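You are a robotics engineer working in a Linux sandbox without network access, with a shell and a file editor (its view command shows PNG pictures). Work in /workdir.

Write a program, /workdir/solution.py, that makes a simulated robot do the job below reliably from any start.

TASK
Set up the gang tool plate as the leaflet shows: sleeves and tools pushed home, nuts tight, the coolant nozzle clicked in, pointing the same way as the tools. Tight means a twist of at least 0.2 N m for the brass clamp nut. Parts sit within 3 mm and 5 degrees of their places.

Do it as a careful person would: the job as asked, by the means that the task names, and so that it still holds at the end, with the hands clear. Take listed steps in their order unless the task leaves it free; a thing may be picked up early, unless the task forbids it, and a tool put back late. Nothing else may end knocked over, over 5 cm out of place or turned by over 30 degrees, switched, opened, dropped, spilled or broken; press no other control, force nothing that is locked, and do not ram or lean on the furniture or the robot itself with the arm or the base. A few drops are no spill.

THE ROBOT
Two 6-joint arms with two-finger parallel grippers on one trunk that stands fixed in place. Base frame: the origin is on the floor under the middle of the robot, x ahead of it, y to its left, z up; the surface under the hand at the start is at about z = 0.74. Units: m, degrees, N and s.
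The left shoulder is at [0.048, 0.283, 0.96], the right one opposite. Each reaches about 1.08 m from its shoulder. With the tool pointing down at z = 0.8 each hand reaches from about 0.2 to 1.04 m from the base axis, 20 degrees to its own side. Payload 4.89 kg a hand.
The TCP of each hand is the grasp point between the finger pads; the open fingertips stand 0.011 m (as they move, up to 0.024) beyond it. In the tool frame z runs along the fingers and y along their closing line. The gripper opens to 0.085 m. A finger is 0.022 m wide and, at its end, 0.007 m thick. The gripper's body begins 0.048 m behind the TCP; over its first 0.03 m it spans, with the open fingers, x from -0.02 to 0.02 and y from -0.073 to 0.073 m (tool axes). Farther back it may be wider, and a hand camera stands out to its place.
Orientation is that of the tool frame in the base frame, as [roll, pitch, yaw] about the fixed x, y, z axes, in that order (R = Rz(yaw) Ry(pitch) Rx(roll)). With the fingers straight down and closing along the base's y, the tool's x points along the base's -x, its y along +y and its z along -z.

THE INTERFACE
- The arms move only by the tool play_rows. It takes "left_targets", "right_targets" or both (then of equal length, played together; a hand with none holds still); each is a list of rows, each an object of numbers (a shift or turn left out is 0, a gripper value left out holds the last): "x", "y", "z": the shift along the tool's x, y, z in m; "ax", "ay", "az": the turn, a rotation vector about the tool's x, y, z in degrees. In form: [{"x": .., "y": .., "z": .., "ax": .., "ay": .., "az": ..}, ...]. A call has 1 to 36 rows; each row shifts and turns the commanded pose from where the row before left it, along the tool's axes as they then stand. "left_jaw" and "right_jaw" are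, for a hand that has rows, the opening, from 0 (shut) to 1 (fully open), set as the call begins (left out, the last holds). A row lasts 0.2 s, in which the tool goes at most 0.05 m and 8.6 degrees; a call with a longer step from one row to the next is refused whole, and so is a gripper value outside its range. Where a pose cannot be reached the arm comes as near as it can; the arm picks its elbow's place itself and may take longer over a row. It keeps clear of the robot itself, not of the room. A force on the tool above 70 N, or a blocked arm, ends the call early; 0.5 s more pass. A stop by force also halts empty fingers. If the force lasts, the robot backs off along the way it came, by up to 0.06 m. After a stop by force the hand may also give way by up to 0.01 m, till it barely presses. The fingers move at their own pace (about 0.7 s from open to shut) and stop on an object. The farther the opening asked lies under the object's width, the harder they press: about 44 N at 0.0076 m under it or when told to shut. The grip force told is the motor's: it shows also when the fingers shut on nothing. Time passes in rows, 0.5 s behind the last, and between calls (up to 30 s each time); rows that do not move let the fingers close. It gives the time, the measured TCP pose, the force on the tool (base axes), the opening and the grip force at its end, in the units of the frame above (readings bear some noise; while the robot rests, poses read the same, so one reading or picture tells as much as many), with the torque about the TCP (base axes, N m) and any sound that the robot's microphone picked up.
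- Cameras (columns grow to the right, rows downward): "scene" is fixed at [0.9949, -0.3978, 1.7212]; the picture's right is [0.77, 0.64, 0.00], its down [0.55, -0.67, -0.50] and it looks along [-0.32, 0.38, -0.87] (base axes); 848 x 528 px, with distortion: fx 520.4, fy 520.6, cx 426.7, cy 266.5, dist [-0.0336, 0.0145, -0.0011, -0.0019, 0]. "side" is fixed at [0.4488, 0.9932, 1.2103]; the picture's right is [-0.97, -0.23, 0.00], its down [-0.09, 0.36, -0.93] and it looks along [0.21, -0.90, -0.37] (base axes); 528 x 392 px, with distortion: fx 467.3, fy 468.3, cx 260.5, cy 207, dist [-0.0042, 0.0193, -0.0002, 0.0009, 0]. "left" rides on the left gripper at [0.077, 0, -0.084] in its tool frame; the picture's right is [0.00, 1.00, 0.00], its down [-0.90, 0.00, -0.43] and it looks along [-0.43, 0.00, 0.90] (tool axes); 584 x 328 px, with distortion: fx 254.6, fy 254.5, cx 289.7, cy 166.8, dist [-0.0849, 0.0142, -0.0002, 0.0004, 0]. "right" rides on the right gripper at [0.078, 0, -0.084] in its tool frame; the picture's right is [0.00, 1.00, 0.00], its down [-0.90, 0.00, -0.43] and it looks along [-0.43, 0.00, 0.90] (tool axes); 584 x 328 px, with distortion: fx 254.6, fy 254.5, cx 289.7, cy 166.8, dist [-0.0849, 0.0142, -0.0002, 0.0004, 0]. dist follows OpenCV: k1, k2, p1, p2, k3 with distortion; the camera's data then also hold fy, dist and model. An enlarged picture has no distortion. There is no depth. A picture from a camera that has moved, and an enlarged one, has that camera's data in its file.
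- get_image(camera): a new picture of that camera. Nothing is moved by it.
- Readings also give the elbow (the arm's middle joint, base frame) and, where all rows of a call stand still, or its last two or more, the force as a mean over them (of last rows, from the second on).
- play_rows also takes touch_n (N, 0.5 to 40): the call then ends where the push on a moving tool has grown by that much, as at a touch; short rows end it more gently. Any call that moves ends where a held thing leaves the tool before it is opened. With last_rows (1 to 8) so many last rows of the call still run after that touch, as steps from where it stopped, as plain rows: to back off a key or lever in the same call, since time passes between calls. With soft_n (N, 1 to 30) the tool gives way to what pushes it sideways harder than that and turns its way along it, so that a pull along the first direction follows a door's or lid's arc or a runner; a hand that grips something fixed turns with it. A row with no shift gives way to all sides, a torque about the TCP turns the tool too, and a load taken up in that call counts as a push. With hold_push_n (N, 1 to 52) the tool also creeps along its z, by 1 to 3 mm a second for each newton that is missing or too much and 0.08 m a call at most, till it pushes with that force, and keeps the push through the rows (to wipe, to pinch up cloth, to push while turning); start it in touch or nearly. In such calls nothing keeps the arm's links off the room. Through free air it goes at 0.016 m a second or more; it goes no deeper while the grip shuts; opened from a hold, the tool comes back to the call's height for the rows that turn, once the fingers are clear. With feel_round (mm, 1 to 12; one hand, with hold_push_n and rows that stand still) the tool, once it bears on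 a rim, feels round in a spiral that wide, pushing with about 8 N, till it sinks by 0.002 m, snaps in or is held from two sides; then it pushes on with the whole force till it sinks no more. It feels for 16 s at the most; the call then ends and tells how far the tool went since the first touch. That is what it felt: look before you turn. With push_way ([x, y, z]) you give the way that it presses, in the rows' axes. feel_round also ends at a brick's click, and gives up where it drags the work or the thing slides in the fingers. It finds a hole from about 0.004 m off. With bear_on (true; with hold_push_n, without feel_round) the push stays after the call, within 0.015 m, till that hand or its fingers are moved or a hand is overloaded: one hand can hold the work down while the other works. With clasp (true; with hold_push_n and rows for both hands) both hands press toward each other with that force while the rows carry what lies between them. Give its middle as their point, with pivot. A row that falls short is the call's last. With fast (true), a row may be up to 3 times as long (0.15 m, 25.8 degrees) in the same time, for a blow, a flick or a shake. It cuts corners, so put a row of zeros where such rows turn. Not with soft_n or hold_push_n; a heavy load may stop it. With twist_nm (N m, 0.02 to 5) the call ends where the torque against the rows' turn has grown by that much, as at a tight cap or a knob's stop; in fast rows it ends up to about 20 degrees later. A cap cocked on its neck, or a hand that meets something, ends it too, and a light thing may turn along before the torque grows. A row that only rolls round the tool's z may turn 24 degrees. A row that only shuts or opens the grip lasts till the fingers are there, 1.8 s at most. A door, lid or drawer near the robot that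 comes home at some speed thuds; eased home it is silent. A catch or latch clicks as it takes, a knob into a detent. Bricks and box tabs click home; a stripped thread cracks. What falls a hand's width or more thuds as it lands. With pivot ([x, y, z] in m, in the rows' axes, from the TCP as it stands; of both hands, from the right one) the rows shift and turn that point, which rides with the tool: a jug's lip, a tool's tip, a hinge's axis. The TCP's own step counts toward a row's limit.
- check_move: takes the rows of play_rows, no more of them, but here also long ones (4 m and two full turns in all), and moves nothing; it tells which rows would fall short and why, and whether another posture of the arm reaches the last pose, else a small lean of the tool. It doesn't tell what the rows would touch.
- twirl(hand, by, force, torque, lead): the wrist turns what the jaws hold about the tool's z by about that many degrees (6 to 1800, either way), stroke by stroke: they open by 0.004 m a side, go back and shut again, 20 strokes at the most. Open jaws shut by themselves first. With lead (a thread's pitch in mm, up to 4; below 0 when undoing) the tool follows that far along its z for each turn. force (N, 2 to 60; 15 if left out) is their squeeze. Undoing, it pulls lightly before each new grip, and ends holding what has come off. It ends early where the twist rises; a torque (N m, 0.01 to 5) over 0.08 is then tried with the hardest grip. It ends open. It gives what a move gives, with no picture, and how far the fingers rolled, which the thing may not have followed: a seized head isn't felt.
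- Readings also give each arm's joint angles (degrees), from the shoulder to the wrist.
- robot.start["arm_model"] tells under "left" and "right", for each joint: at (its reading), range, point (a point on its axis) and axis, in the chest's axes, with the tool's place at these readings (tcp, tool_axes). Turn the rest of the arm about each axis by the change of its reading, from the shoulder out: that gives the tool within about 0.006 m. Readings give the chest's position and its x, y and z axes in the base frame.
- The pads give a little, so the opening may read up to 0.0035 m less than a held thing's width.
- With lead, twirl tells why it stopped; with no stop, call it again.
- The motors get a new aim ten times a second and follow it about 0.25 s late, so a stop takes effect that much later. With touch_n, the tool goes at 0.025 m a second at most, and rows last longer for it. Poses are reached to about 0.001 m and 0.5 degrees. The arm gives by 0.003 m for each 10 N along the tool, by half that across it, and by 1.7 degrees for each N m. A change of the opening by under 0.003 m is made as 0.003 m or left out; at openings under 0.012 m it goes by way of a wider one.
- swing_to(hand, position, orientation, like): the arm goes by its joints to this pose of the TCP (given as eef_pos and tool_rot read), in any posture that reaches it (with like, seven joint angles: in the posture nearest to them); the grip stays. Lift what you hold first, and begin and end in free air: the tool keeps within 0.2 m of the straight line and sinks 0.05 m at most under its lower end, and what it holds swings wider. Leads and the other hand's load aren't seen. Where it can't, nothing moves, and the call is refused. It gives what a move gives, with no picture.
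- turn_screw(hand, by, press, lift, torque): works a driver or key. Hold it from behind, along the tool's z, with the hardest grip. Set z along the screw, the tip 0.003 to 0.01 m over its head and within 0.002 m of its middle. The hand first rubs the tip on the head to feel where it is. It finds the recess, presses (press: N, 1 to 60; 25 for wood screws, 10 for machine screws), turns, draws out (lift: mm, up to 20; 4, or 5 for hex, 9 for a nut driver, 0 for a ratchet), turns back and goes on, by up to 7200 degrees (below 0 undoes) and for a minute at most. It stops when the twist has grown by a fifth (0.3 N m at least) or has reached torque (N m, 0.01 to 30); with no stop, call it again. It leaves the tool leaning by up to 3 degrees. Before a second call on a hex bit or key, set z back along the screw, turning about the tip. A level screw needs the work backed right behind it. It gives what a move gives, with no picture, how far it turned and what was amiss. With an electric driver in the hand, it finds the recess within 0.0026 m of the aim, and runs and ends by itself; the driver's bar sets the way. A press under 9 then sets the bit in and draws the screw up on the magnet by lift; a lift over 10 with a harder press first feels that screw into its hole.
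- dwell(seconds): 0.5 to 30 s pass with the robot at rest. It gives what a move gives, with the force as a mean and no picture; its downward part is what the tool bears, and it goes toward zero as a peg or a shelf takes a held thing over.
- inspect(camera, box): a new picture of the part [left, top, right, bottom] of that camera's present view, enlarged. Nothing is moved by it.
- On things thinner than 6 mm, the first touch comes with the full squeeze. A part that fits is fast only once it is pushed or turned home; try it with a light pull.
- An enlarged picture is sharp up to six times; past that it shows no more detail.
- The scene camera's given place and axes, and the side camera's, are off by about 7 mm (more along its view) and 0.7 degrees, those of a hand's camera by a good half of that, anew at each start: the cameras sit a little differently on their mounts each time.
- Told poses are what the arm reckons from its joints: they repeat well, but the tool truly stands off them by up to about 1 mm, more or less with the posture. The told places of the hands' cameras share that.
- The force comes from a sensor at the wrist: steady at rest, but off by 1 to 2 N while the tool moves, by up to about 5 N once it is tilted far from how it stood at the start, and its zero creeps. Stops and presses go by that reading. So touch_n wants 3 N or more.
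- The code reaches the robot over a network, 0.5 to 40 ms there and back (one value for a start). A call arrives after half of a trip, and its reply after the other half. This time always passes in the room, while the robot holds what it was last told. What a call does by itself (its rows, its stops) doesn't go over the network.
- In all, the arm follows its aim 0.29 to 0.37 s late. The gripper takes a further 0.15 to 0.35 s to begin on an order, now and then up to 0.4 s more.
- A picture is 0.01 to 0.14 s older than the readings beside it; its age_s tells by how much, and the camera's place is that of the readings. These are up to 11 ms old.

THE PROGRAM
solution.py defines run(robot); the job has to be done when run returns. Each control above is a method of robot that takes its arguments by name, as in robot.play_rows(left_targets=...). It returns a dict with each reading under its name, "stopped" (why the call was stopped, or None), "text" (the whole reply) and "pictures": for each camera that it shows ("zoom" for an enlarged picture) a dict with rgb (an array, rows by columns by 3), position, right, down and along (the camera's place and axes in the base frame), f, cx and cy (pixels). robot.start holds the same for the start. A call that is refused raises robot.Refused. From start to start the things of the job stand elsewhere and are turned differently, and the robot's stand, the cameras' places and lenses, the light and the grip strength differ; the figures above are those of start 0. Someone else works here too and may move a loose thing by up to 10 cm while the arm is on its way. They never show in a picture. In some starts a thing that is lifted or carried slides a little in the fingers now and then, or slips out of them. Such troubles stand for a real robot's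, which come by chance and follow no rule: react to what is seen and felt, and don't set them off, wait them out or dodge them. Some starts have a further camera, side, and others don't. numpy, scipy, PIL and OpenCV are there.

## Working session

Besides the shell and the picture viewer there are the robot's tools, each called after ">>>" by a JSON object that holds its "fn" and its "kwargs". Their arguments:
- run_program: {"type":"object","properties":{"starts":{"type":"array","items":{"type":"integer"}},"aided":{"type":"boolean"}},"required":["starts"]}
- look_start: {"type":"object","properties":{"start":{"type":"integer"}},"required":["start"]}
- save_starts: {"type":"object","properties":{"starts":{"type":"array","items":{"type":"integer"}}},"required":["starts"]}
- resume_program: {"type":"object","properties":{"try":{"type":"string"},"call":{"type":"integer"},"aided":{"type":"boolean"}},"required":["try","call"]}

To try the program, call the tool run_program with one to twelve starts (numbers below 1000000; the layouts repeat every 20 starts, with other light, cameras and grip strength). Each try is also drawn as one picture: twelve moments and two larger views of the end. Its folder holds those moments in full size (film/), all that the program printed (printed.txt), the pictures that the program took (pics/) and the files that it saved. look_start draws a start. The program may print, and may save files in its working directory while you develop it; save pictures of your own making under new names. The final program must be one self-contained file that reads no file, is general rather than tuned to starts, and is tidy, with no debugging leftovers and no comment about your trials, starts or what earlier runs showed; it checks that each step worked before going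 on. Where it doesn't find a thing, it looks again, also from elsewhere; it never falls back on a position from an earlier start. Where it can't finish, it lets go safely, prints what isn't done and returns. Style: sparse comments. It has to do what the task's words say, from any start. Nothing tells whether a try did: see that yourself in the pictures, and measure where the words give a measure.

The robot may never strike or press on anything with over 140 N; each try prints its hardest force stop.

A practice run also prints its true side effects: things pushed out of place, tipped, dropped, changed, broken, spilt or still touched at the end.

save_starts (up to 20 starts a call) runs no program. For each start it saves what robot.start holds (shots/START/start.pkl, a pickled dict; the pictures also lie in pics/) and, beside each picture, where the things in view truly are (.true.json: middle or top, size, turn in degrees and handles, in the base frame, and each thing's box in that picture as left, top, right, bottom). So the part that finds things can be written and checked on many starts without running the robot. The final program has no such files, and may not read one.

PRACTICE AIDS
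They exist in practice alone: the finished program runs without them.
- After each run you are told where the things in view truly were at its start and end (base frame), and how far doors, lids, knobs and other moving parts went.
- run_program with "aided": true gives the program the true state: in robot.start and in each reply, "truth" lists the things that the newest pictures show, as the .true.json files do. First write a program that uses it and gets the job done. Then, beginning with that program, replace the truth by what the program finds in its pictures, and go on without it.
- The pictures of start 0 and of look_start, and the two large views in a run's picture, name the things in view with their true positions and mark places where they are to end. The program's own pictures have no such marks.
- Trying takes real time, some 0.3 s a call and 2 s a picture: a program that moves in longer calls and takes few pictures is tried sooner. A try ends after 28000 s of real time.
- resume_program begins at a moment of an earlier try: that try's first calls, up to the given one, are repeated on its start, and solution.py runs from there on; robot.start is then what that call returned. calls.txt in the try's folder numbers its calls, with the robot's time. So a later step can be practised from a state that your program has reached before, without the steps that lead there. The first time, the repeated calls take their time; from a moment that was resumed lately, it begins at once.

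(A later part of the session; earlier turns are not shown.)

```bash
cd /workdir && cat src/g_eyes.py
```

```text
# ---------------------------------------------------------------- looking

class Moved(Trouble):
    """Something is not where it was, so the step has to be planned anew."""


LOOKOUTS = (
    ((0.5, 0.5, 1.1, 20), (0.7, 0.5, 1.1, 12), (0.82, 0.42, 1.08, -5), (0.8, 0.12, 1.08, -8),
     (0.68, 0.12, 1.1, 10), (0.5, 0.12, 1.1, 20)),
    ((0.45, 0.32, 1.06, 15), (0.6, 0.62, 1.06, 5), (0.8, 0.58, 1.06, 0), (0.76, 0.28, 1.06, -15),
     (0.72, 0.0, 1.06, 0), (0.62, 0.3, 1.06, 15), (0.56, -0.02, 1.06, 10)),
)


class Eyes:
    """Moves the hands about above the bench and keeps track of what their cameras show."""

    def __init__(self, robot):
        self.rig, self.bench = Rig(robot), Bench()
        self.planner = Planner(self.bench, self.rig.arms)
        self.duds = []

    def hand(self, arm):
        if arm.hold is None:
            return empty_hand(round(arm.width, 3))
        return Hand(arm.hold.width, SHAPES[arm.kind], arm.hold.G)

    def travel(self, arm, goal, jaw=None):
        for other in self.rig.arms:
            if other is not arm:
                self.park(other)
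        self.fly(arm, goal, jaw)

    def fly(self, arm, goal, jaw=None):
        hand = passing_hand(arm.width, jaw or arm.width) if arm.hold is None else self.hand(arm)
        stations = self.planner.way(arm, goal, hand)
        if jaw is not None and stations[0][2, 3] > arm.aim[2, 3] + 0.005:
            arm.move(stations[0])
        stopped = arm.move(*stations, speed=0.04 if arm.hold is None else 0.025, jaw=jaw)
        if arm.hold is not None and not arm.holding:
            raise Trouble(f"the {arm.kind} has slipped out of the fingers")
        if not stopped and arm.astray(goal):
            arm.resync()
            stopped = arm.move(goal, speed=0.01, touch_n=10)
        if stopped or arm.astray(goal):
            arm.resync()
            raise Trouble(f"the {arm.name} hand didn't get there: {stopped}")
        arm.tare = arm.force

    def park(self, arm):
        place = pose((0.42, 0.56 * arm.side, 1.08), down(180))
        if apart(arm.aim, place) > 0.01:
            self.fly(arm, place)

    def calibrate(self, arm):
        for x, y in ((0.55, 0.3), (0.6, 0.1), (0.65, 0.45)):
            self.travel(arm, pose((x, y * arm.side, 1.1), down(180, -10)))
            views = []
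            for width in (0.02, 0.05, OPEN):
                arm.grip(width)
                views.append(arm.view(apply(arm.pose, pad_shape(width).edges[:, :3])))
            correction = calibrate(views)
            LOG("calibrate", arm.name, correction)
            if correction is not None:
                arm.correction = correction
                return

    def missing(self):
        have = collections.Counter([part.kind for part in self.bench.loose] + [kind for kind, _ in self.bench.mounted])
        return collections.Counter(kind for kind, _ in STEPS) - have

    def survey(self):
        views, self.duds = [], []
        for lookouts in LOOKOUTS:
            for arm in self.rig.arms:
                for x, y, z, lean in lookouts:
                    self.travel(arm, pose((x, y * arm.side, z), down(180, lean)), OPEN)
                    views.append(self.scan(arm))
            self.bench.chart(views)
            LOG("survey", self, views)
            if self.bench.plate is not None and self.bench.easels and not self.missing():
                break

    def scan(self, arm):
        """Brings the list of loose parts up to date from one wide view."""
        bench, view = self.bench, arm.view()
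        for part in list(bench.loose):
            shown = painted_share(view, part.kind, part.T, bench.screen(part.T[:3, 3], part), 0.9)
            if shown is not None and shown < 0.15 and filled_share(view, part.kind, part.T) < 0.6:
                LOG("gone", part.kind, part.T, view=view)
                bench.loose.remove(part)
        blind = view.own_hand.copy()
        blind[:2], blind[-2:], blind[:, :2], blind[:, -2:] = True, True, True, True
        ground = (view.bare > 0) | (bench.plate is not None and view.covered(PLATE, bench.plate))
        for colour in ("blue", "red", "green", "bronze", "gold", "dark"):
            kinds = [kind for kind, patch in PATCHES.items() if patch[0] == colour]
            sizes = min(PATCHES[kind][2] for kind in kinds), max(PATCHES[kind][3] for kind in kinds)
            tried = []
            while len(tried) < 8 and any(self.missing()[kind] for kind in kinds):
                known = bench.known_pixels(view)
                taken = bench.known_pixels(view, holders=False) if bench.disturbed and colour != "dark" else known
                places = [at for at in blotches(view, view.masks[colour] & ~taken & ~view.own_hand, *sizes,
                                                ground | known, widened(blind, 2))
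                          if all(np.linalg.norm(at - p) > 0.015 for p in tried)
                          and sum(np.linalg.norm(at - p) < 0.02 for p in self.duds) < 3]
                if not places:
                    break
                tried.append(places[0])
                if self.identify(arm, kinds, places[0]) is None:
                    self.duds.append(places[0])
        return view

    def identify(self, arm, kinds, at, known=None):
        """Takes a close look at a patch of colour and enters the part that it belongs to."""
        bench, radius = self.bench, 0.045 if kinds[-1] in ("holder", "sleeve", "nut") else 0.075
        view = arm.view(ring(at, radius))
        part, score = bench.read(view, kinds, at, known, lambda: self.glance(arm, view.eye, at, radius, known))
        LOG("identify", kinds, at, part, score, view=view)
        if score < (0.54 if known is None and not (bench.disturbed and part.kind in TOOLS) else 0.45):
            return None
        bench.loose = [p for p in bench.loose if p is not known and np.linalg.norm(p.middle - part.middle) > 0.018
                       and not (p.kind == part.kind and p.kind not in ("holder", "sleeve", "nut"))] + [part]
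        if part.cradled and (bench.borne(part) or not bench.disturbed):
            bench.cradles = [c for c in bench.cradles if np.linalg.norm(c.middle - part.middle) > 0.03] + [part]
        return part

    def glance(self, arm, eye, at, radius, known):
        """A close view of a place from some way aside, after which the hand comes back; None if there is no room."""
        back, hand, cloud, options = arm.aim, self.hand(arm), self.bench.cloud(), []
        around = np.array(ring(at, radius) + ring(at + 0.05 * unit(eye - at), radius))
        middle, things = (around + 2 * at) / 3, self.bench.screen(at, known)
        for way, reach, rise in itertools.product(range(0, 360, 30), (0.05, 0.1, 0.16), (0, 0.05)):
            T = shifted(lifted(back, hand), reach * level(way) + rise * Z)
            arm.lens.T = T @ arm.mount
            hidden = Shape().add(finger_shape(arm.width), T).add(things, np.eye(4)).hides(arm.lens.eye, middle)
            shown = (arm.lens.inside(arm.lens.project(middle), 15) & ~hidden).mean()
            if shown > 0.4 and hand.room(arm, T, cloud) > 0.008:
                options.append((-shown ** 2 * min(28, angle(eye - at, arm.lens.eye - at)) + 20 * (reach + rise), T))
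        if not options:
            return None
        self.fly(arm, cheapest(options)[1])
        view = arm.view(around)
        LOG("glance", angle(eye - at, view.eye - at), view=view)
        self.fly(arm, back)
        return view

    def look(self, arm, around=None):
        """A picture for which the held part, if there is one, has been measured anew."""
        if arm.hold is None:
            return arm.view(around)
        if not arm.holding:
            raise Trouble(f"the {arm.kind} has slipped out of the fingers")
        shape = SHAPES[arm.kind]
        if around is None:
            view = arm.view()
        else:
            view = arm.view(np.vstack([around, apply(arm.held, shape.hull())]))
            T, score = fit_held(view, arm.kind, arm.held, arm.pose)
            LOG("held", arm.kind, score, difference(inv(arm.pose) @ T, arm.hold.G), view=view, T=T)
            if score < 0.35:
                raise Trouble(f"the {arm.kind} sits oddly in the fingers")
            arm.hold = arm.hold._replace(G=inv(arm.pose) @ T)
        view.carries(shape, arm.held)
        return view

    def watch_plate(self, view, play=0.005, turns=1):
        """Updates the plate's pose; tells whether it is still about where it was."""
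        T, score = self.bench.fit_plate(view, self.bench.plate, play, turns)
        LOG("plate", score, difference(T, self.bench.plate), view=view, T=T)
        there = score > 0.42 - 0.004 * len(self.bench.mounted)
        if there:
            self.bench.plate = T
        return there

    def seek_plate(self, arm):
        x, y, _ = self.bench.plate[:3, 3]
        views, before = [], self.bench.plate
        for dx, dy in ((-0.1, 0.08), (-0.1, -0.08), (-0.2, 0)):
            T = pose((min(x + dx, 0.72), y + dy, 1.06), down(180))
            if arm.reaches(T):
                self.travel(arm, T)
                views.append(self.look(arm))
        if views:
            self.bench.find_plate(views)
        if not views or self.bench.plate is None:
            self.bench.plate = before
            raise Trouble("the plate is not to be seen")

    def measure(self, view, step):
        """The pose on the plate of a part that has been put on; None if it isn't there."""
        (kind, _), bench = step, self.bench
        goal, (sign, length, _) = bench.seat(*step), ENTRIES[kind]
        screen = Shape().add(bench.assembly(step), bench.plate, edges=False)
        out = np.outer(np.arange(0, length, 0.5) * MM, -sign * goal[:3, 2])
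        slack = (0.3, 0.6, 3, 1.0, 0.6, 0.01) if kind in BORED else (0.2, 0.2, 3, 0.3, 0.3, 2 if kind == "holder" else 0.01)
        starts = [goal, slide(view, SHAPES[kind], goal, out, 0.001, screen)[0],
                  max((shifted(goal, d) for d in out[::2]), key=lambda T: painted_share(view, kind, T, screen, 0.08) or 0.0)]
        if kind == "nozzle":
            tilts = [turn(level(way), a) for a, n in ((0, 1), (2.5, 6), (5, 12), (7.5, 18), (10, 24))
                     for way in range(0, 360, 360 // n)]
            tried = [slide(view, NOZZLE, goal @ pose(R=R @ turn(Z, a)), out[:9:2], 0.001, screen)
                     for R in tilts for a in range(-36, 37, 4)]
            starts += [T for T, _ in sorted(tried, key=lambda found: -found[1])[:8]]
            slack = (0.5, 0.5, 1.5, 2, 2, 5)
        fits = [fit([view], SHAPES[kind], T, slack, goal[:3, :3], 0.0015, screen) for T in starts]
        T, score, shown = max(((T, score, painted_share(view, kind, T, screen, 0.08)) for T, score in fits),
                              key=lambda found: found[1] + (found[2] or 0.0))
        LOG("measure", step, score, shown, inv(goal) @ T, view=view, T=T)
        score += 0.2 * (step in bench.mounted)
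        there = score > (0.52 if kind == "holder" else 0.3) and score + (0.6 if shown is None else shown) > 1.05
        return inv(bench.plate) @ T if there else None


def fit_held(view, kind, T, tool):
    """The pose of a held part, which can only have slid along the pads and turned between them."""
    shape, frame = SHAPES[kind], tool[:3, :3]
    if kind != "holder" and abs(T[:3, 2] @ tool[:3, 1]) < 0.5:
        frame = np.stack([T[:3, 2], tool[:3, 1], np.cross(T[:3, 2], tool[:3, 1])], 1)
    roll = 3 if kind == "nozzle" else 0.05
    steady = fit([view], shape, T, (0.7, 0.2, 0.3, roll, 0.4, 0.3), frame, 0.0015)
    if steady[1] < 0.66 and kind == "nozzle":
        start = slide(view, shape, T, grid((frame[:, 0], 0.008, 0.0005)), 0.001)[0]
        along = fit([view], shape, start, (2, 0.2, 0.3, roll, 0.4, 0.3), frame, 0.0015)
        steady = along if along[1] > steady[1] + 0.08 else steady
    if steady[1] > (0.66 if kind in ("holder", "sleeve", "nut") else 0.5):
        return steady
    pads, sight = tool @ pose((0, 0, fingertip(view.width) - 0.01)), unit(T[:3, 3] - view.eye)
    shifts = grid((tool[:3, 0], 0.01, 0.001), (tool[:3, 2], 0.012, 0.001))
    tried = [slide(view, shape, pads @ pose(R=turn(Y, a)) @ inv(pads) @ T, shifts, 0.001) for a in range(-36, 37, 4)]
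    slid = max((fit([view], shape, start, (2, 0.2, 2, roll, 3, 0.3), frame, 0.0015)
                for start in [steady[0]] + [T for T, _ in sorted(tried, key=lambda found: -found[1])[:3]]),
               key=lambda found: found[1] - 15 * abs(difference(found[0], T)[:3] @ sight))
    return slid if slid[1] > steady[1] + 0.15 else steady
```

```bash
cd /workdir && cat src/h_job.py
```

```text
# ---------------------------------------------------------------- handling

NUT_TORQUE = 0.35
THREAD_PITCH = 1.0
PATIENCE = 9
MOUTH = 3.5             # a part that is this far (mm) past a face has found its hole
# A try at a hole: its forces (N), and how far off (mm) the chamfers still meet.
POKES = {"holder": ((8, 11, 15), 1.4), "nut": ((5, 8, 12), 1.6), "nozzle": ((5, 14, 24, 36), 1.3),
         **{kind: ((4, 7, 11), 2.1) for kind in BORED}}


class Hole:
    """Where a hole and its face are likely to be (mm), from how deep the tries that missed it went."""

    TICKS = np.arange(-3.6, 3.7, 0.2)
    x, y, face = np.meshgrid(TICKS, TICKS, TICKS, indexing="ij")

    def __init__(self, guess, chamfer):
        self.chamfer = chamfer
        spread = (self.x - guess[0]) ** 2 + (self.y - guess[1]) ** 2
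        self.chance = (np.exp(-spread / 0.9) + 0.03 * np.exp(-spread / 7)) * np.exp(-self.face ** 2 / 8)

    def likeliest(self):
        chance = gaussian_filter(self.chance.sum(2), 1.2)
        return np.r_[self.TICKS[list(np.unravel_index(chance.argmax(), chance.shape))], 0]

    def level(self):
        return (self.chance * self.face).sum() / self.chance.sum()

    def missed(self, at, depth):
        """Takes in a try; gives the chance that it has come down on the chamfer."""
        off = np.hypot(self.x - at[0], self.y - at[1])
        error = depth - self.face - 0.85 * np.maximum(0, self.chamfer - off)
        chance = self.chance * (np.exp(-error ** 2 / 0.12) + 0.03) * (1 - 0.85 * np.exp(-(off / 0.5) ** 4))
        self.chance = gaussian_filter(chance / chance.sum(), 0.6)
        return self.chance[off < 0.9].sum()


class Job(Eyes):
    def __init__(self, robot):
        super().__init__(robot)
        self.done = set()
        self.failures = collections.Counter()
        self.bias = collections.defaultdict(lambda: np.zeros(3))        # where holes have lain, for each arm

    def close_on(self, arm, kind, hold, T):
        """Shuts the fingers on a part that the tool's pose T would hold just as planned."""
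        arm.grip(0)
        shift = difference(inv(arm.pose) @ T @ hold.G, hold.G) * (1, 0, 1, 0, 1, 0)
        arm.kind, arm.hold = kind, hold._replace(G=nudged(hold.G, shift))
        LOG("closed", kind, arm.width, shift)
        if not arm.holding:
            arm.grip(max(arm.width, hold.width) + 0.006)
            arm.kind = arm.hold = None
            raise Trouble(f"the fingers didn't close on the {kind}")

    def let_go(self, arm):
        arm.grip(arm.hold.width + 0.008)
        arm.kind = arm.hold = None
        self.back_off(arm)

    def back_off(self, arm):
        arm.move(backed(arm.aim, 0.03), speed=0.01)
        arm.move(backed(arm.aim, STANDOFF - 0.03))

    def reach_in(self, arm, T, start, past=0.0):
        """Moves the open hand along its axis onto T, by touch."""
        arm.settle(np.zeros(3), backed(T, start)[:3, 3], T[:3, 2], 0.0004)
        error = arm.aim @ inv(arm.pose)
        stopped = arm.move(backed(error @ T, 0.004), speed=0.005, touch_n=6)
        stopped = stopped or arm.move(backed(error @ T, -past), speed=0.001, touch_n=4)
        short = (T[:3, 3] - arm.pose[:3, 3]) @ T[:3, 2]
        LOG("reach_in", short, stopped)
        if short > 0.0035:
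            raise Trouble("the fingers met something on their way in")
        if past and not stopped:
            arm.move(error @ T)

    def take_hold(self, pick):
        arm, part, H = pick.arm, pick.part, inv(pick.part.T) @ pick.T
        self.travel(arm, backed(pick.T, STANDOFF), max(pick.opening, 0.05))
        part = self.identify(arm, [part.kind], part.patch, part)
        if part is None:
            self.bench.loose.remove(pick.part)
        self.scan(arm)
        if part not in self.bench.loose:
            raise Moved(f"the {pick.part.kind} isn't where it was")
        if part.spins and pick.part.spins:
            part.T[:3, :3] = swing(pick.part.T[:3, 2], part.T[:3, 2]) @ pick.part.T[:3, :3]
        change = difference(part.T @ H, pick.T)
        if np.linalg.norm(change[:3]) > 0.007 or np.linalg.norm(change[3:]) > 0.12 or part.cradled != pick.part.cradled:
            raise Moved(f"the {part.kind} lies differently")
        T, hull = part.T @ H, apply(part.T, part.shape.hull())
        start = (hull[:, 2].max() + 0.004 - apply(T, empty_hand(pick.hold.width).ends)[:, 2].min()) / -T[2, 2]
        arm.move(backed(T, start), speed=0.02, jaw=pick.opening)
        arm.grip(pick.opening)
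        view, screen = arm.view(hull), self.bench.screen(part.T[:3, 3], part)
        seen_at, score = max((fit([view], part.shape, guess, part.slack, reach=0.002, screen=screen)
                              for guess in part.guesses), key=lambda found: found[1])
        LOG("near", part.kind, score, difference(seen_at, part.T), view=view, T=seen_at)
        turned, part.T = angle(seen_at[:3, 2], part.T[:3, 2]) > 90, seen_at
        if score < 0.4 or turned:
            self.back_off(arm)
            raise Moved(f"the {part.kind} lies differently")
        T = part.T @ H
        arm.move(backed(T, start))
        self.reach_in(arm, T, start, 0.002 if part.cradled else 0.0)
        self.close_on(arm, part.kind, pick.hold, T)
        self.bench.loose.remove(part)

    def fetch(self, pick):
        arm, kind = pick.arm, pick.part.kind
        self.take_hold(pick)
        arm.shift(0.004 * Z, speed=0.004)
        aside = self.planner.way_out(arm, self.hand(arm), pick.part)
        stopped = arm.move(aside, lifted(aside, self.hand(arm)), speed=0.005, touch_n=6)
        if not arm.holding:
            raise Trouble(f"the {kind} has slipped out of the fingers")
        if stopped:
            arm.shift((aside[2, 3] - 0.004 - arm.aim[2, 3]) * Z, speed=0.005)
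            self.bench.loose.append(pick.part.at(arm.held))
            self.let_go(arm)
            raise Trouble(f"the {kind} has caught on something")

    def set_down(self, laying):
        arm, place = laying.arm, laying.T @ laying.hold.G
        self.travel(arm, lifted(place @ inv(arm.hold.G), self.hand(arm)))
        if arm.hold.width != HOSE_WIDTH:
            self.look(arm, [place[:3, 3]])
        T = place @ inv(arm.hold.G)
        if angle(T[:3, 2], laying.T[:3, 2]) > 6:
            raise Trouble(f"the {arm.kind} has turned in the fingers")
        if arm.move(shifted(T, 0.006 * Z), touch_n=6) or not arm.holding:
            raise Trouble(f"the {arm.kind} hasn't come down to the table")
        arm.shift(-0.01 * Z, speed=0.001, touch_n=3.5)

    def lay(self, laying):
        self.set_down(laying)
        self.bench.loose.append(laying.part)
        self.let_go(laying.arm)

    def deepen(self, arm):
        """Rests a part that only the fingertips hold on the table, and takes it again further down."""
        kind, hold, laying = arm.kind, arm.hold, self.planner.laying(arm)
        if laying is None:
            return
        self.set_down(laying)
        self.bench.loose.append(laying.part)
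        T, laid = shifted(arm.pose, (laying.part.T[2, 3] - arm.held[2, 3]) * Z), arm.hold.G
        deep = hold._replace(G=shifted(hold.G, -DEEPER * Z))
        arm.kind = arm.hold = None
        arm.grip(hold.width + 0.004)
        T = T @ laid @ inv(deep.G)
        arm.move(arm.aim @ inv(arm.pose) @ T, speed=0.002, touch_n=5)
        self.close_on(arm, kind, deep, T)
        self.bench.loose.remove(laying.part)
        arm.shift(0.015 * Z, speed=0.005)

    def relocate(self, pick, laying):
        LOG("detour", pick.part.kind, pick.arm.name, pick.T, laying.T)
        self.fetch(pick)
        self.lay(laying)

    def roll_over(self, part):
        """Rolls the nozzle onto its usual side by its hose, or takes it to where there is room for that."""
        pick = self.planner.rolling(part, self.bench.cloud(part, near=part.middle))
        if pick is None:
            return self.relocate(*self.planner.detour(part, lambda *place: cost_of(self.planner.rolling(*place))))
        LOG("detour", "roll", pick.arm.name, pick.T)
        arm = pick.arm
        self.take_hold(pick)
        G, left = arm.hold.G, roll_left(arm.held)
        self.bench.loose.append(Part("nozzle", rolled(arm.held, left)))
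        self.bench.disturbed = True
        arm.play([rolled(arm.aim @ G, a) @ inv(G) for a in np.linspace(0, min(ROLL, left - 20), 24)], touch_n=12)
        LOG("rolled", self.rig.last["stopped"], arm.width, arm.force)
        self.let_go(arm)

    def put_away(self, arm):
        """Lays down whatever the hand holds, or lowers it to the table as it hangs."""
        part, laying = Part(arm.kind, arm.held), self.planner.laying(arm)
        if laying is not None:
            with contextlib.suppress(Trouble):
                return self.lay(laying)
        hand, cloud = self.hand(arm), self.bench.cloud()
        low = shifted(arm.aim, (TABLE + 0.002 - apply(arm.aim, hand.ends)[:, 2].min()) * Z)
        for at in itertools.islice(self.planner.spots(part), 30):
            T = shifted(low, (at - part.middle) * (1, 1, 0))
            if arm.holding and hand.room(arm, T, cloud) > 0.01 and arm.reaches(lifted(T, hand)):
                with contextlib.suppress(Trouble):
                    self.travel(arm, lifted(T, hand))
                break
        if arm.holding:
            arm.shift((low[2, 3] - arm.aim[2, 3] - 0.01) * Z, speed=0.003, touch_n=4)
        self.let_go(arm)

    def move_plate(self, steps):
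        bench = self.bench
        pick, path, blockers = self.planner.plate_move(steps)
        LOG("plate_move", pick.arm.name, path[-1], [part.kind for part in blockers])
        if blockers:
            for part in blockers:
                if part in bench.loose:
                    self.relocate(*self.planner.detour(part, keep_out=path[::4] + path[-1:]))
            raise Moved("the plate's way has been cleared")
        arm, before = pick.arm, bench.plate
        self.travel(arm, backed(pick.T, STANDOFF), pick.opening)
        if not self.watch_plate(self.scan(arm)):
            self.seek_plate(arm)
        if apart(before, bench.plate) > 0.007 or self.missing():
            raise Moved("things have changed around the plate")
        T = bench.plate @ inv(pick.hold.G)
        arm.move(backed(T, 0.06))
        self.reach_in(arm, T, 0.06)
        self.close_on(arm, "plate", pick.hold, T)
        rise = (0.011 + 0.001 * sum(kind == "holder" for kind, _ in bench.mounted)) * Z
        stopped = arm.shift(rise, speed=0.004) or arm.play([shifted(P @ inv(arm.hold.G), rise) for P in path], touch_n=12)
        if arm.holding:
            arm.shift(-rise, speed=0.002, touch_n=20)
        bench.plate = flat(*arm.held[:2, 3], heading(arm.held[:3, 0]))
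        LOG("carried", stopped, bench.plate)
        arm.grip(pick.opening)
        arm.kind = arm.hold = None
        self.back_off(arm)
        if not self.watch_plate(arm.view(), 0.015, 4):
            self.seek_plate(arm)

    def bring(self, step):
        """Fetches a part for the step; None if a part first had to be laid somewhere else."""
        parts = [part for part in self.bench.loose if part.kind == step[0]]
        self.planner.whim = min(self.failures[step], 3)
        pick = cheapest((pick.cost + apart(part.T, self.bench.plate), pick)
                        for part in parts for pick in self.planner.direct(step, part))
        if pick is not None:
            LOG("pick", step, pick[1].arm.name, pick[1].cost)
            self.fetch(pick[1])
            if pick[1].part.cradled:
                self.deepen(pick[1].arm)
            return pick[1].arm
        for part in parts:
            if part.kind == "nozzle" and roll_left(part.T) > 40:
                return self.roll_over(part)
            for thing, test in self.planner.clearings(step, part) + [(part, self.planner.handiness(step, part))]:
                try:
                    detour = self.planner.detour(thing, test)
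                except Trouble:
                    continue
                return self.relocate(*detour)
        self.bench.loose = [part for part in self.bench.loose if part not in parts]
        raise Trouble(f"there is no way to get at a {step[0]}")

    def before_seat(self, arm, step):
        seated = self.planner.seating(arm, arm.hold, step, care=0)
        if seated is None:
            raise Trouble(f"the {step[0]} can't be seated as it is held")
        return shifted(seated[1], run_up(step[0], self.bench.seat(*step)))

    def to_go(self, arm, step):
        """The way in, and how far the held part still has to go along it."""
        goal, (sign, _, _) = self.bench.seat(*step), ENTRIES[step[0]]
        return sign * goal[:3, 2], (goal[:3, 3] - arm.held[:3, 3]) @ goal[:3, 2] * sign

    def line_up(self, arm, step):
        """Looks at the seat past the held part, then brings the part before it."""
        bench, (kind, station) = self.bench, step
        for _ in range(3):
            above = lifted(self.before_seat(arm, step), self.hand(arm))
            aside, cloud = unit(above[:3, 0] * (1, 1, 0)), bench.cloud(near=above[:3, 3])
            lookouts = [shifted(above, -d * aside) for d in (0.05, 0.035, 0.02)]
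            self.travel(arm, next((T for T in lookouts if self.hand(arm).room(arm, T, cloud) > 0.004), above))
            view = self.look(arm, ring(bench.seat(*step)[:3, 3], 0.08))
            if not self.watch_plate(view):
                self.seek_plate(arm)
                continue
            if kind in BORED:
                bench.fit_holder(view, station)
            before = self.before_seat(arm, step)
            stopped = arm.move(lifted(before, self.hand(arm)), speed=0.012)
            if not (stopped or arm.move(before, speed=0.005, touch_n=8)):
                return
        raise Trouble(f"the {kind} can't be brought before its seat")

    def enter(self, arm, step):
        """Takes the held part to its seat and starts it in."""
        kind, key = step[0], (arm.name, step[0] in BORED)
        for _ in range(2):
            hole = Hole(self.bias[key], POKES[kind][1])
            for tries in range(16):
                if tries % 8 == 0:
                    self.line_up(arm, step)
                found = self.poke(arm, step, hole)
                if found is not None:
                    self.bias[key] += 0.4 * (kind in BORED) * (np.clip(found, -1, 1) - self.bias[key])
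                    return
        raise Trouble(f"the {kind} doesn't go in")

    def poke(self, arm, step, hole):
        """Tries the held part at the likeliest place for its hole; gives the offset (mm) if it has gone in."""
        kind, goal = step[0], self.bench.seat(*step)
        way, length, tip = self.to_go(arm, step)[0], ENTRIES[kind][1] * MM, np.array(ENTRIES[kind][2]) * MM
        forces, enough, depths, reckoned = POKES[kind][0], 0.009 if kind in BORED else 0.0045, [], False
        arm.settle(apply(arm.hold.G, tip), apply(goal, tip + hole.likeliest() * MM) - (length + 0.003) * way, way, 0.0003)
        for force in forces:
            beyond = enough + 0.0015 + 0.0003 * (force - forces[0])
            arm.shift((self.to_go(arm, step)[1] - length + beyond) * way, speed=min(0.002, 0.00014 * force), touch_n=force)
            depth = length - self.to_go(arm, step)[1]
            depths.append(depth)
            offset = (apply(inv(goal) @ arm.held, tip) - tip) * (1, 1, 0) / MM
            LOG("poke", step, offset, depth * 1e3, force, arm.force)
            if not arm.holding:
                raise Trouble(f"the {kind} has slipped out of the fingers")
            if depth > enough:
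                return offset
            yielding = kind == "nozzle" and (len(depths) == 1 or depth > depths[0] + 0.0005)
            if not yielding and depth / MM < hole.level() + MOUTH or force == forces[-1]:
                if reckoned or hole.missed(offset, depth / MM) < 0.45:
                    break
                reckoned = True
        arm.shift(-(depth + 0.005) * way, speed=0.002)
        return None

    def push_home(self, arm, step):
        """Pushes a holder, a sleeve or a tool ever harder till it goes no further."""
        kind = step[0]
        for force in (7, 10, 12, 14, 17, 20) if kind in BORED else (10, 16, 22, 28, 34, 40):
            way, before = self.to_go(arm, step)
            arm.shift((max(before, 0) + 0.002 + 0.0003 * force) * way, speed=0.002 if before > 0.004 else 0.001,
                      touch_n=force)
            left = self.to_go(arm, step)[1]
            LOG("push", step, force, inv(self.bench.seat(*step)) @ arm.held, arm.force, self.rig.clicked)
            if not arm.holding or left < 0.003 and (kind == "holder" or before - left < 0.0008):
                break
            if kind == "holder" and left < 0.013:
                self.wiggle(arm)
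            elif left > 0.003:
                self.stir(arm, way, force)

    def click_in(self, arm):
        """Presses the nozzle down ever harder till it clicks."""
        for force in (*range(10, 51, 4), 50, 50):
            if self.rig.clicked or not arm.holding:
                break
            self.bear_down(arm, force)
        for _ in range(2):
            self.bear_down(arm, 0)
        if not self.rig.clicked and not arm.shift(0.02 * Z, speed=0.001, touch_n=9):
            raise Trouble("the nozzle hasn't gone in")

    def bear_down(self, arm, force):
        """Gives way to the force from the side, and brings the downward one nearer to this."""
        felt = arm.force - arm.tare
        arm.shift(np.r_[0.0002 * felt[:2], 0.00033 * (felt[2] - force)], speed=0.001)
        LOG("push", "nozzle", force, inv(self.bench.seat("nozzle", 0)) @ arm.held, arm.force - arm.tare, self.rig.clicked)

    def stir(self, arm, way, force):
        """Circles while pressing on, which gets a part past a ledge that it has caught on."""
        start, across, give = arm.aim, swing(Z, way), force * (0.00015 + 0.00015 * abs(way[2]))
        arm.play([shifted(start, give * min(1, k / 10) * way + 0.0008 * across @ level(45 * k)) for k in range(1, 20)],
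                 touch_n=min(40, force + 6))
        arm.move(shifted(start, way * ((arm.pose[:3, 3] - start[:3, 3]) @ way - 0.001)))

    def wiggle(self, arm):
        """Turns a holder to and fro about its stud till it finds the dowel."""
        stud = apply(inv(arm.pose) @ arm.held, np.array((*STUD_HOLE, 0)) * MM)
        centre = pose(apply(arm.aim, stud))
        start = shifted(arm.aim, -0.002 * Z)
        arm.move(*[centre @ pose(R=turn(Z, a)) @ inv(centre) @ start for a in (3, -3, 0)], spin=1.0)

    def twirl(self, arm, by, force, torque):
        """Turns a nut; tells whether the twist has risen to the torque."""
        reply = self.rig.call("twirl", hand=arm.name, by=by, force=force, torque=torque, lead=THREAD_PITCH * by / abs(by))
        arm.resync()
        LOG("twirl", reply["text"][reply["text"].index("chest axes") + 70:], arm.pose, arm.width)
        return "rose to the torque" in reply["text"]

    def loosen(self, step):
        """Undoes a tight nut by a turn, so that its holder frees the sleeve."""
        arm = self.regrip(step)
        arm.kind = arm.hold = None
        self.bench.mounted[step] = shifted(seat(*step), THREAD_PITCH * MM * Z)
        self.done.discard(step)
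        self.twirl(arm, -360, 40, 4 * NUT_TORQUE)
        arm.grip(0.038)
        self.back_off(arm)

    def tighten(self, arm, step):
        """Runs the nut down its stud till it is tight on the holder."""
        bench, hold = self.bench, holds(resting("nut", RESTS["nut"][0], (0, 0), 0))[0]
        bench.mounted[step] = inv(bench.plate) @ arm.held
        arm.kind = arm.hold = None
        for _ in range(8):
            if arm.pose[2, 2] > -0.9996 or arm.width > 0.03:
                arm.grip(0.038)
                goal = bench.seat(*step)
                height = max(0.0, (bench.plate @ bench.mounted[step])[2, 3] - goal[2, 3] - 0.001)
                R = down(heading(arm.aim[:3, 0]))
                T = pose(goal[:3, 3] + height * Z, R @ hold.G[:3, :3]) @ inv(hold.G)
                arm.move(shifted(T, 0.002 * Z), T, speed=0.002)
                arm.settle(np.zeros(3), T[:3, 3], -Z)
            tight = self.twirl(arm, 720, 15, NUT_TORQUE)
            view = arm.view(ring(bench.seat(*step)[:3, 3], 0.05))
            bench.fit_holder(view, step[1])
            self.watch_plate(view, 0.002, 0)
            T = self.measure(view, step)
            if T is None:
                break
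            bench.mounted[step] = T
            if tight:
                if T[2, 3] - seat(*step)[2, 3] < 0.0015:
                    return self.back_off(arm)
                self.twirl(arm, -240, 40, 4 * NUT_TORQUE)
        arm.grip(0.038)
        raise Trouble("the nut hasn't come tight")

    def regrip(self, step):
        """Takes hold again of a part that is on the plate but not home."""
        bench, mounted = self.bench, self.bench.mounted
        part = Part(step[0], bench.plate @ mounted[step])
        bench.mounted = {other: T for other, T in mounted.items() if other != step}
        if step[0] in BORED:
            part.T[:3, :3] = bench.seat(*step)[:3, :3]
            bench.mounted.pop(("sleeve", step[1]), None)
        pick = first_grasp(part, self.planner.seatable(step), bench.cloud(near=part.middle))[0]
        bench.mounted = mounted
        if pick is None:
            raise Trouble(f"there is no room to take hold of the {step[0]}")
        arm, H = pick.arm, inv(bench.plate) @ pick.T
        self.travel(arm, backed(pick.T, STANDOFF), pick.opening)
        if not self.watch_plate(arm.view(ring(part.middle, 0.07))):
            self.seek_plate(arm)
            raise Moved("the plate has moved")
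        arm.move(backed(bench.plate @ H, 0.04))
        self.reach_in(arm, bench.plate @ H, 0.04)
        self.close_on(arm, step[0], pick.hold, bench.plate @ H)
        del bench.mounted[step]
        if step[0] == "nozzle":
            goal = bench.seat(*step)
            arm.move(pose(arm.held[:3, 3], goal[:3, :3]) @ inv(arm.hold.G), speed=0.002, spin=2)
            for force in range(10, 41, 10):
                self.bear_down(arm, force)
        return arm

    def note(self, step, T):
        """Enters where a part has been seen on the plate, if at all; tells whether that is home."""
        kind, mounted = step[0], self.bench.mounted
        if T is None:
            mounted.pop(step, None)
            return False
        goal = seat(*step, None if kind == "holder" else mounted.get(("holder", step[1])))
        error = inv(goal) @ T
        proud = -ENTRIES[kind][0] * error[2, 3]
        straight = kind not in ("holder", "nozzle") or np.linalg.norm(rotvec(error[:3, :3])) < 3.8
        home = straight and proud < (0.0018 if kind in BORED else 0.0028)
        mounted[step] = T if not home else flat(*T[:2, 3], heading(T[:3, 0]), goal[2, 3]) if kind == "holder" else goal
        return home

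    def check(self, arm, steps):
        """Measures parts on the plate from where the hand is; tells whether they are all home."""
        bench = self.bench
        view = arm.view(np.vstack([ring(bench.seat(*step)[:3, 3], 0.06) for step in steps]
                                  + [apply(bench.seat(*step), SHAPES[step[0]].hull()) for step in steps]))
        if not self.watch_plate(view, 0.008, 2):
            self.seek_plate(arm)
            raise Moved("the plate has moved")
        amiss = []
        for step in steps:
            held_up = step[0] in ("holder", "nozzle") or ("holder", step[1]) in bench.mounted
            if held_up and step[0] in BORED:
                bench.fit_holder(view, step[1], step)
            if not self.note(step, self.measure(view, step) if held_up else None):
                amiss.append(step)
        self.done -= set(amiss)
        return not amiss

    def review(self, steps):
        """Looks over these parts' places on the plate from above; tells whether they are all home."""
        steps, home = [step for step in steps if step[0] != "holder" or step not in self.done], True
        for station in range(4):
            for here in ([step for step in steps if step[1] == station and step[0] != "nozzle"],
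                         [step for step in steps if step[0] == "nozzle" and station == 3]):
                if here:
                    arm, T = self.planner.viewpoint(here[0])
                    self.travel(arm, T, OPEN)
                    home &= self.check(arm, here)
        return home

    def located(self, step):
        return step in self.bench.mounted or any(part.kind == step[0] for part in self.bench.loose)

    def work(self, step):
        bench, steps = self.bench, [s for s in STEPS if s not in self.done]
        if bench.plate is not None and (self.failures[step] >= 1 or not self.located(step)):
            if self.review([step]) and step[0] == "nozzle" and self.rig.clicked:
                return self.done.add(step)
        if bench.plate is None or not self.located(step):
            self.survey()
            if bench.plate is None or not self.located(step):
                raise Trouble(f"the {step[0]} or the plate is not to be seen")
        limit, care = 1.6 + 0.4 * len(bench.mounted), 1 if bench.mounted else 2
        if not self.planner.workable(bench.plate, steps, limit, care, self.rig.arms):
            self.move_plate(steps)
            raise Moved("the plate has been moved to where there is room")
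        if step[0] in BORED and ("nut", step[1]) in self.done:
            self.loosen(("nut", step[1]))
        covered, tool = [step], (LEAFLET_ORDER[step[1]], step[1])
        if step[0] == "sleeve" and step in bench.mounted and tool in bench.mounted:
            covered, step = [step, tool], tool          # the tool's collar pushes the sleeve
        if step in bench.mounted:
            arm = self.regrip(step)
        else:
            arm = self.bring(step)
            if arm is None:
                raise Moved("a part has been laid somewhere else")
            self.rig.clicked = False
            self.enter(arm, step)
        if step[0] == "nut":
            arm.shift(-(self.to_go(arm, step)[1] + 0.001) * Z, speed=0.001, touch_n=4)
            self.tighten(arm, step)
        else:
            if step[0] == "nozzle":
                self.click_in(arm)
            else:
                self.push_home(arm, step)
            goal = bench.seat(*step)
            way, left = self.to_go(arm, step)
            if arm.holding:
                bench.mounted[step] = inv(bench.plate) @ shifted(goal, -max(left, 0) * way)
            self.let_go(arm)
        unheard = step[0] == "nozzle" and not self.rig.clicked and self.failures[step] < PATIENCE - 2
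        if not (self.review(covered) if step[0] == "nozzle" else self.check(arm, covered)) or unheard:
            raise Trouble(f"the {step[0]} isn't home")
        self.done.update(covered)

    def recover(self):
        """Frees the hands and looks at the place where things went wrong."""
        for arm in self.rig.arms:
            if arm.holding:
                self.put_away(arm)
            elif arm.aim[2, 3] < 1.03:
                if arm.hold is not None:
                    arm.grip(arm.hold.width + 0.008)
                arm.kind = arm.hold = None
                if apply(arm.pose, self.hand(arm).ends)[:, 2].min() < TABLE + CLEAR - 0.01:
                    self.back_off(arm)
                x, y, _ = arm.aim[:3, 3]
                T = pose((np.clip(x - 0.06, 0.45, 0.74), y, 1.04), down(180))
                if arm.reaches(T):
                    self.travel(arm, T, OPEN)
                    self.scan(arm)

    def attempt(self, step, action):
        try:
            action(step)
            return True
        except Moved as news:
            LOG("moved", step, news)
            self.failures[step] += 0.3
            self.bench.disturbed |= self.failures[step] > 1
        except Trouble as trouble:
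            LOG("trouble", step, trouble)
            self.failures[step] += 1
            self.bench.disturbed = True
            for _ in range(3):
                try:
                    self.recover()
                    if self.failures[step] % 3 >= 2 or self.missing() and self.failures[step] < 2:
                        self.survey()
                    break
                except Trouble as trouble:
                    LOG("recovery", trouble)
        return False

    def run(self):
        for arm in self.rig.arms:
            self.attempt(arm, self.calibrate)
        for stage in (tuple(STEPS[:12]), tuple(STEPS[:16]), tuple(STEPS)):
            reviewed = False
            while self.failures[stage] < 3 and not (reviewed and self.done.issuperset(stage)):
                step = next((step for step in stage if step not in self.done), None)
                if step is None:
                    reviewed = self.attempt(stage, self.review)
                    self.failures[stage] += 0.5
                elif self.failures[step] < PATIENCE:
                    self.attempt(step, self.work)
                    reviewed = False
                else:
                    break
        for arm in self.rig.arms:
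            self.attempt(arm, self.park)
        undone = [f"{kind} {station + 1}" for kind, station in STEPS if (kind, station) not in self.done]
        print("Not done: " + ", ".join(undone) if undone else "The gang tool plate is set up.")


def run(robot):
    Job(robot).run()
```

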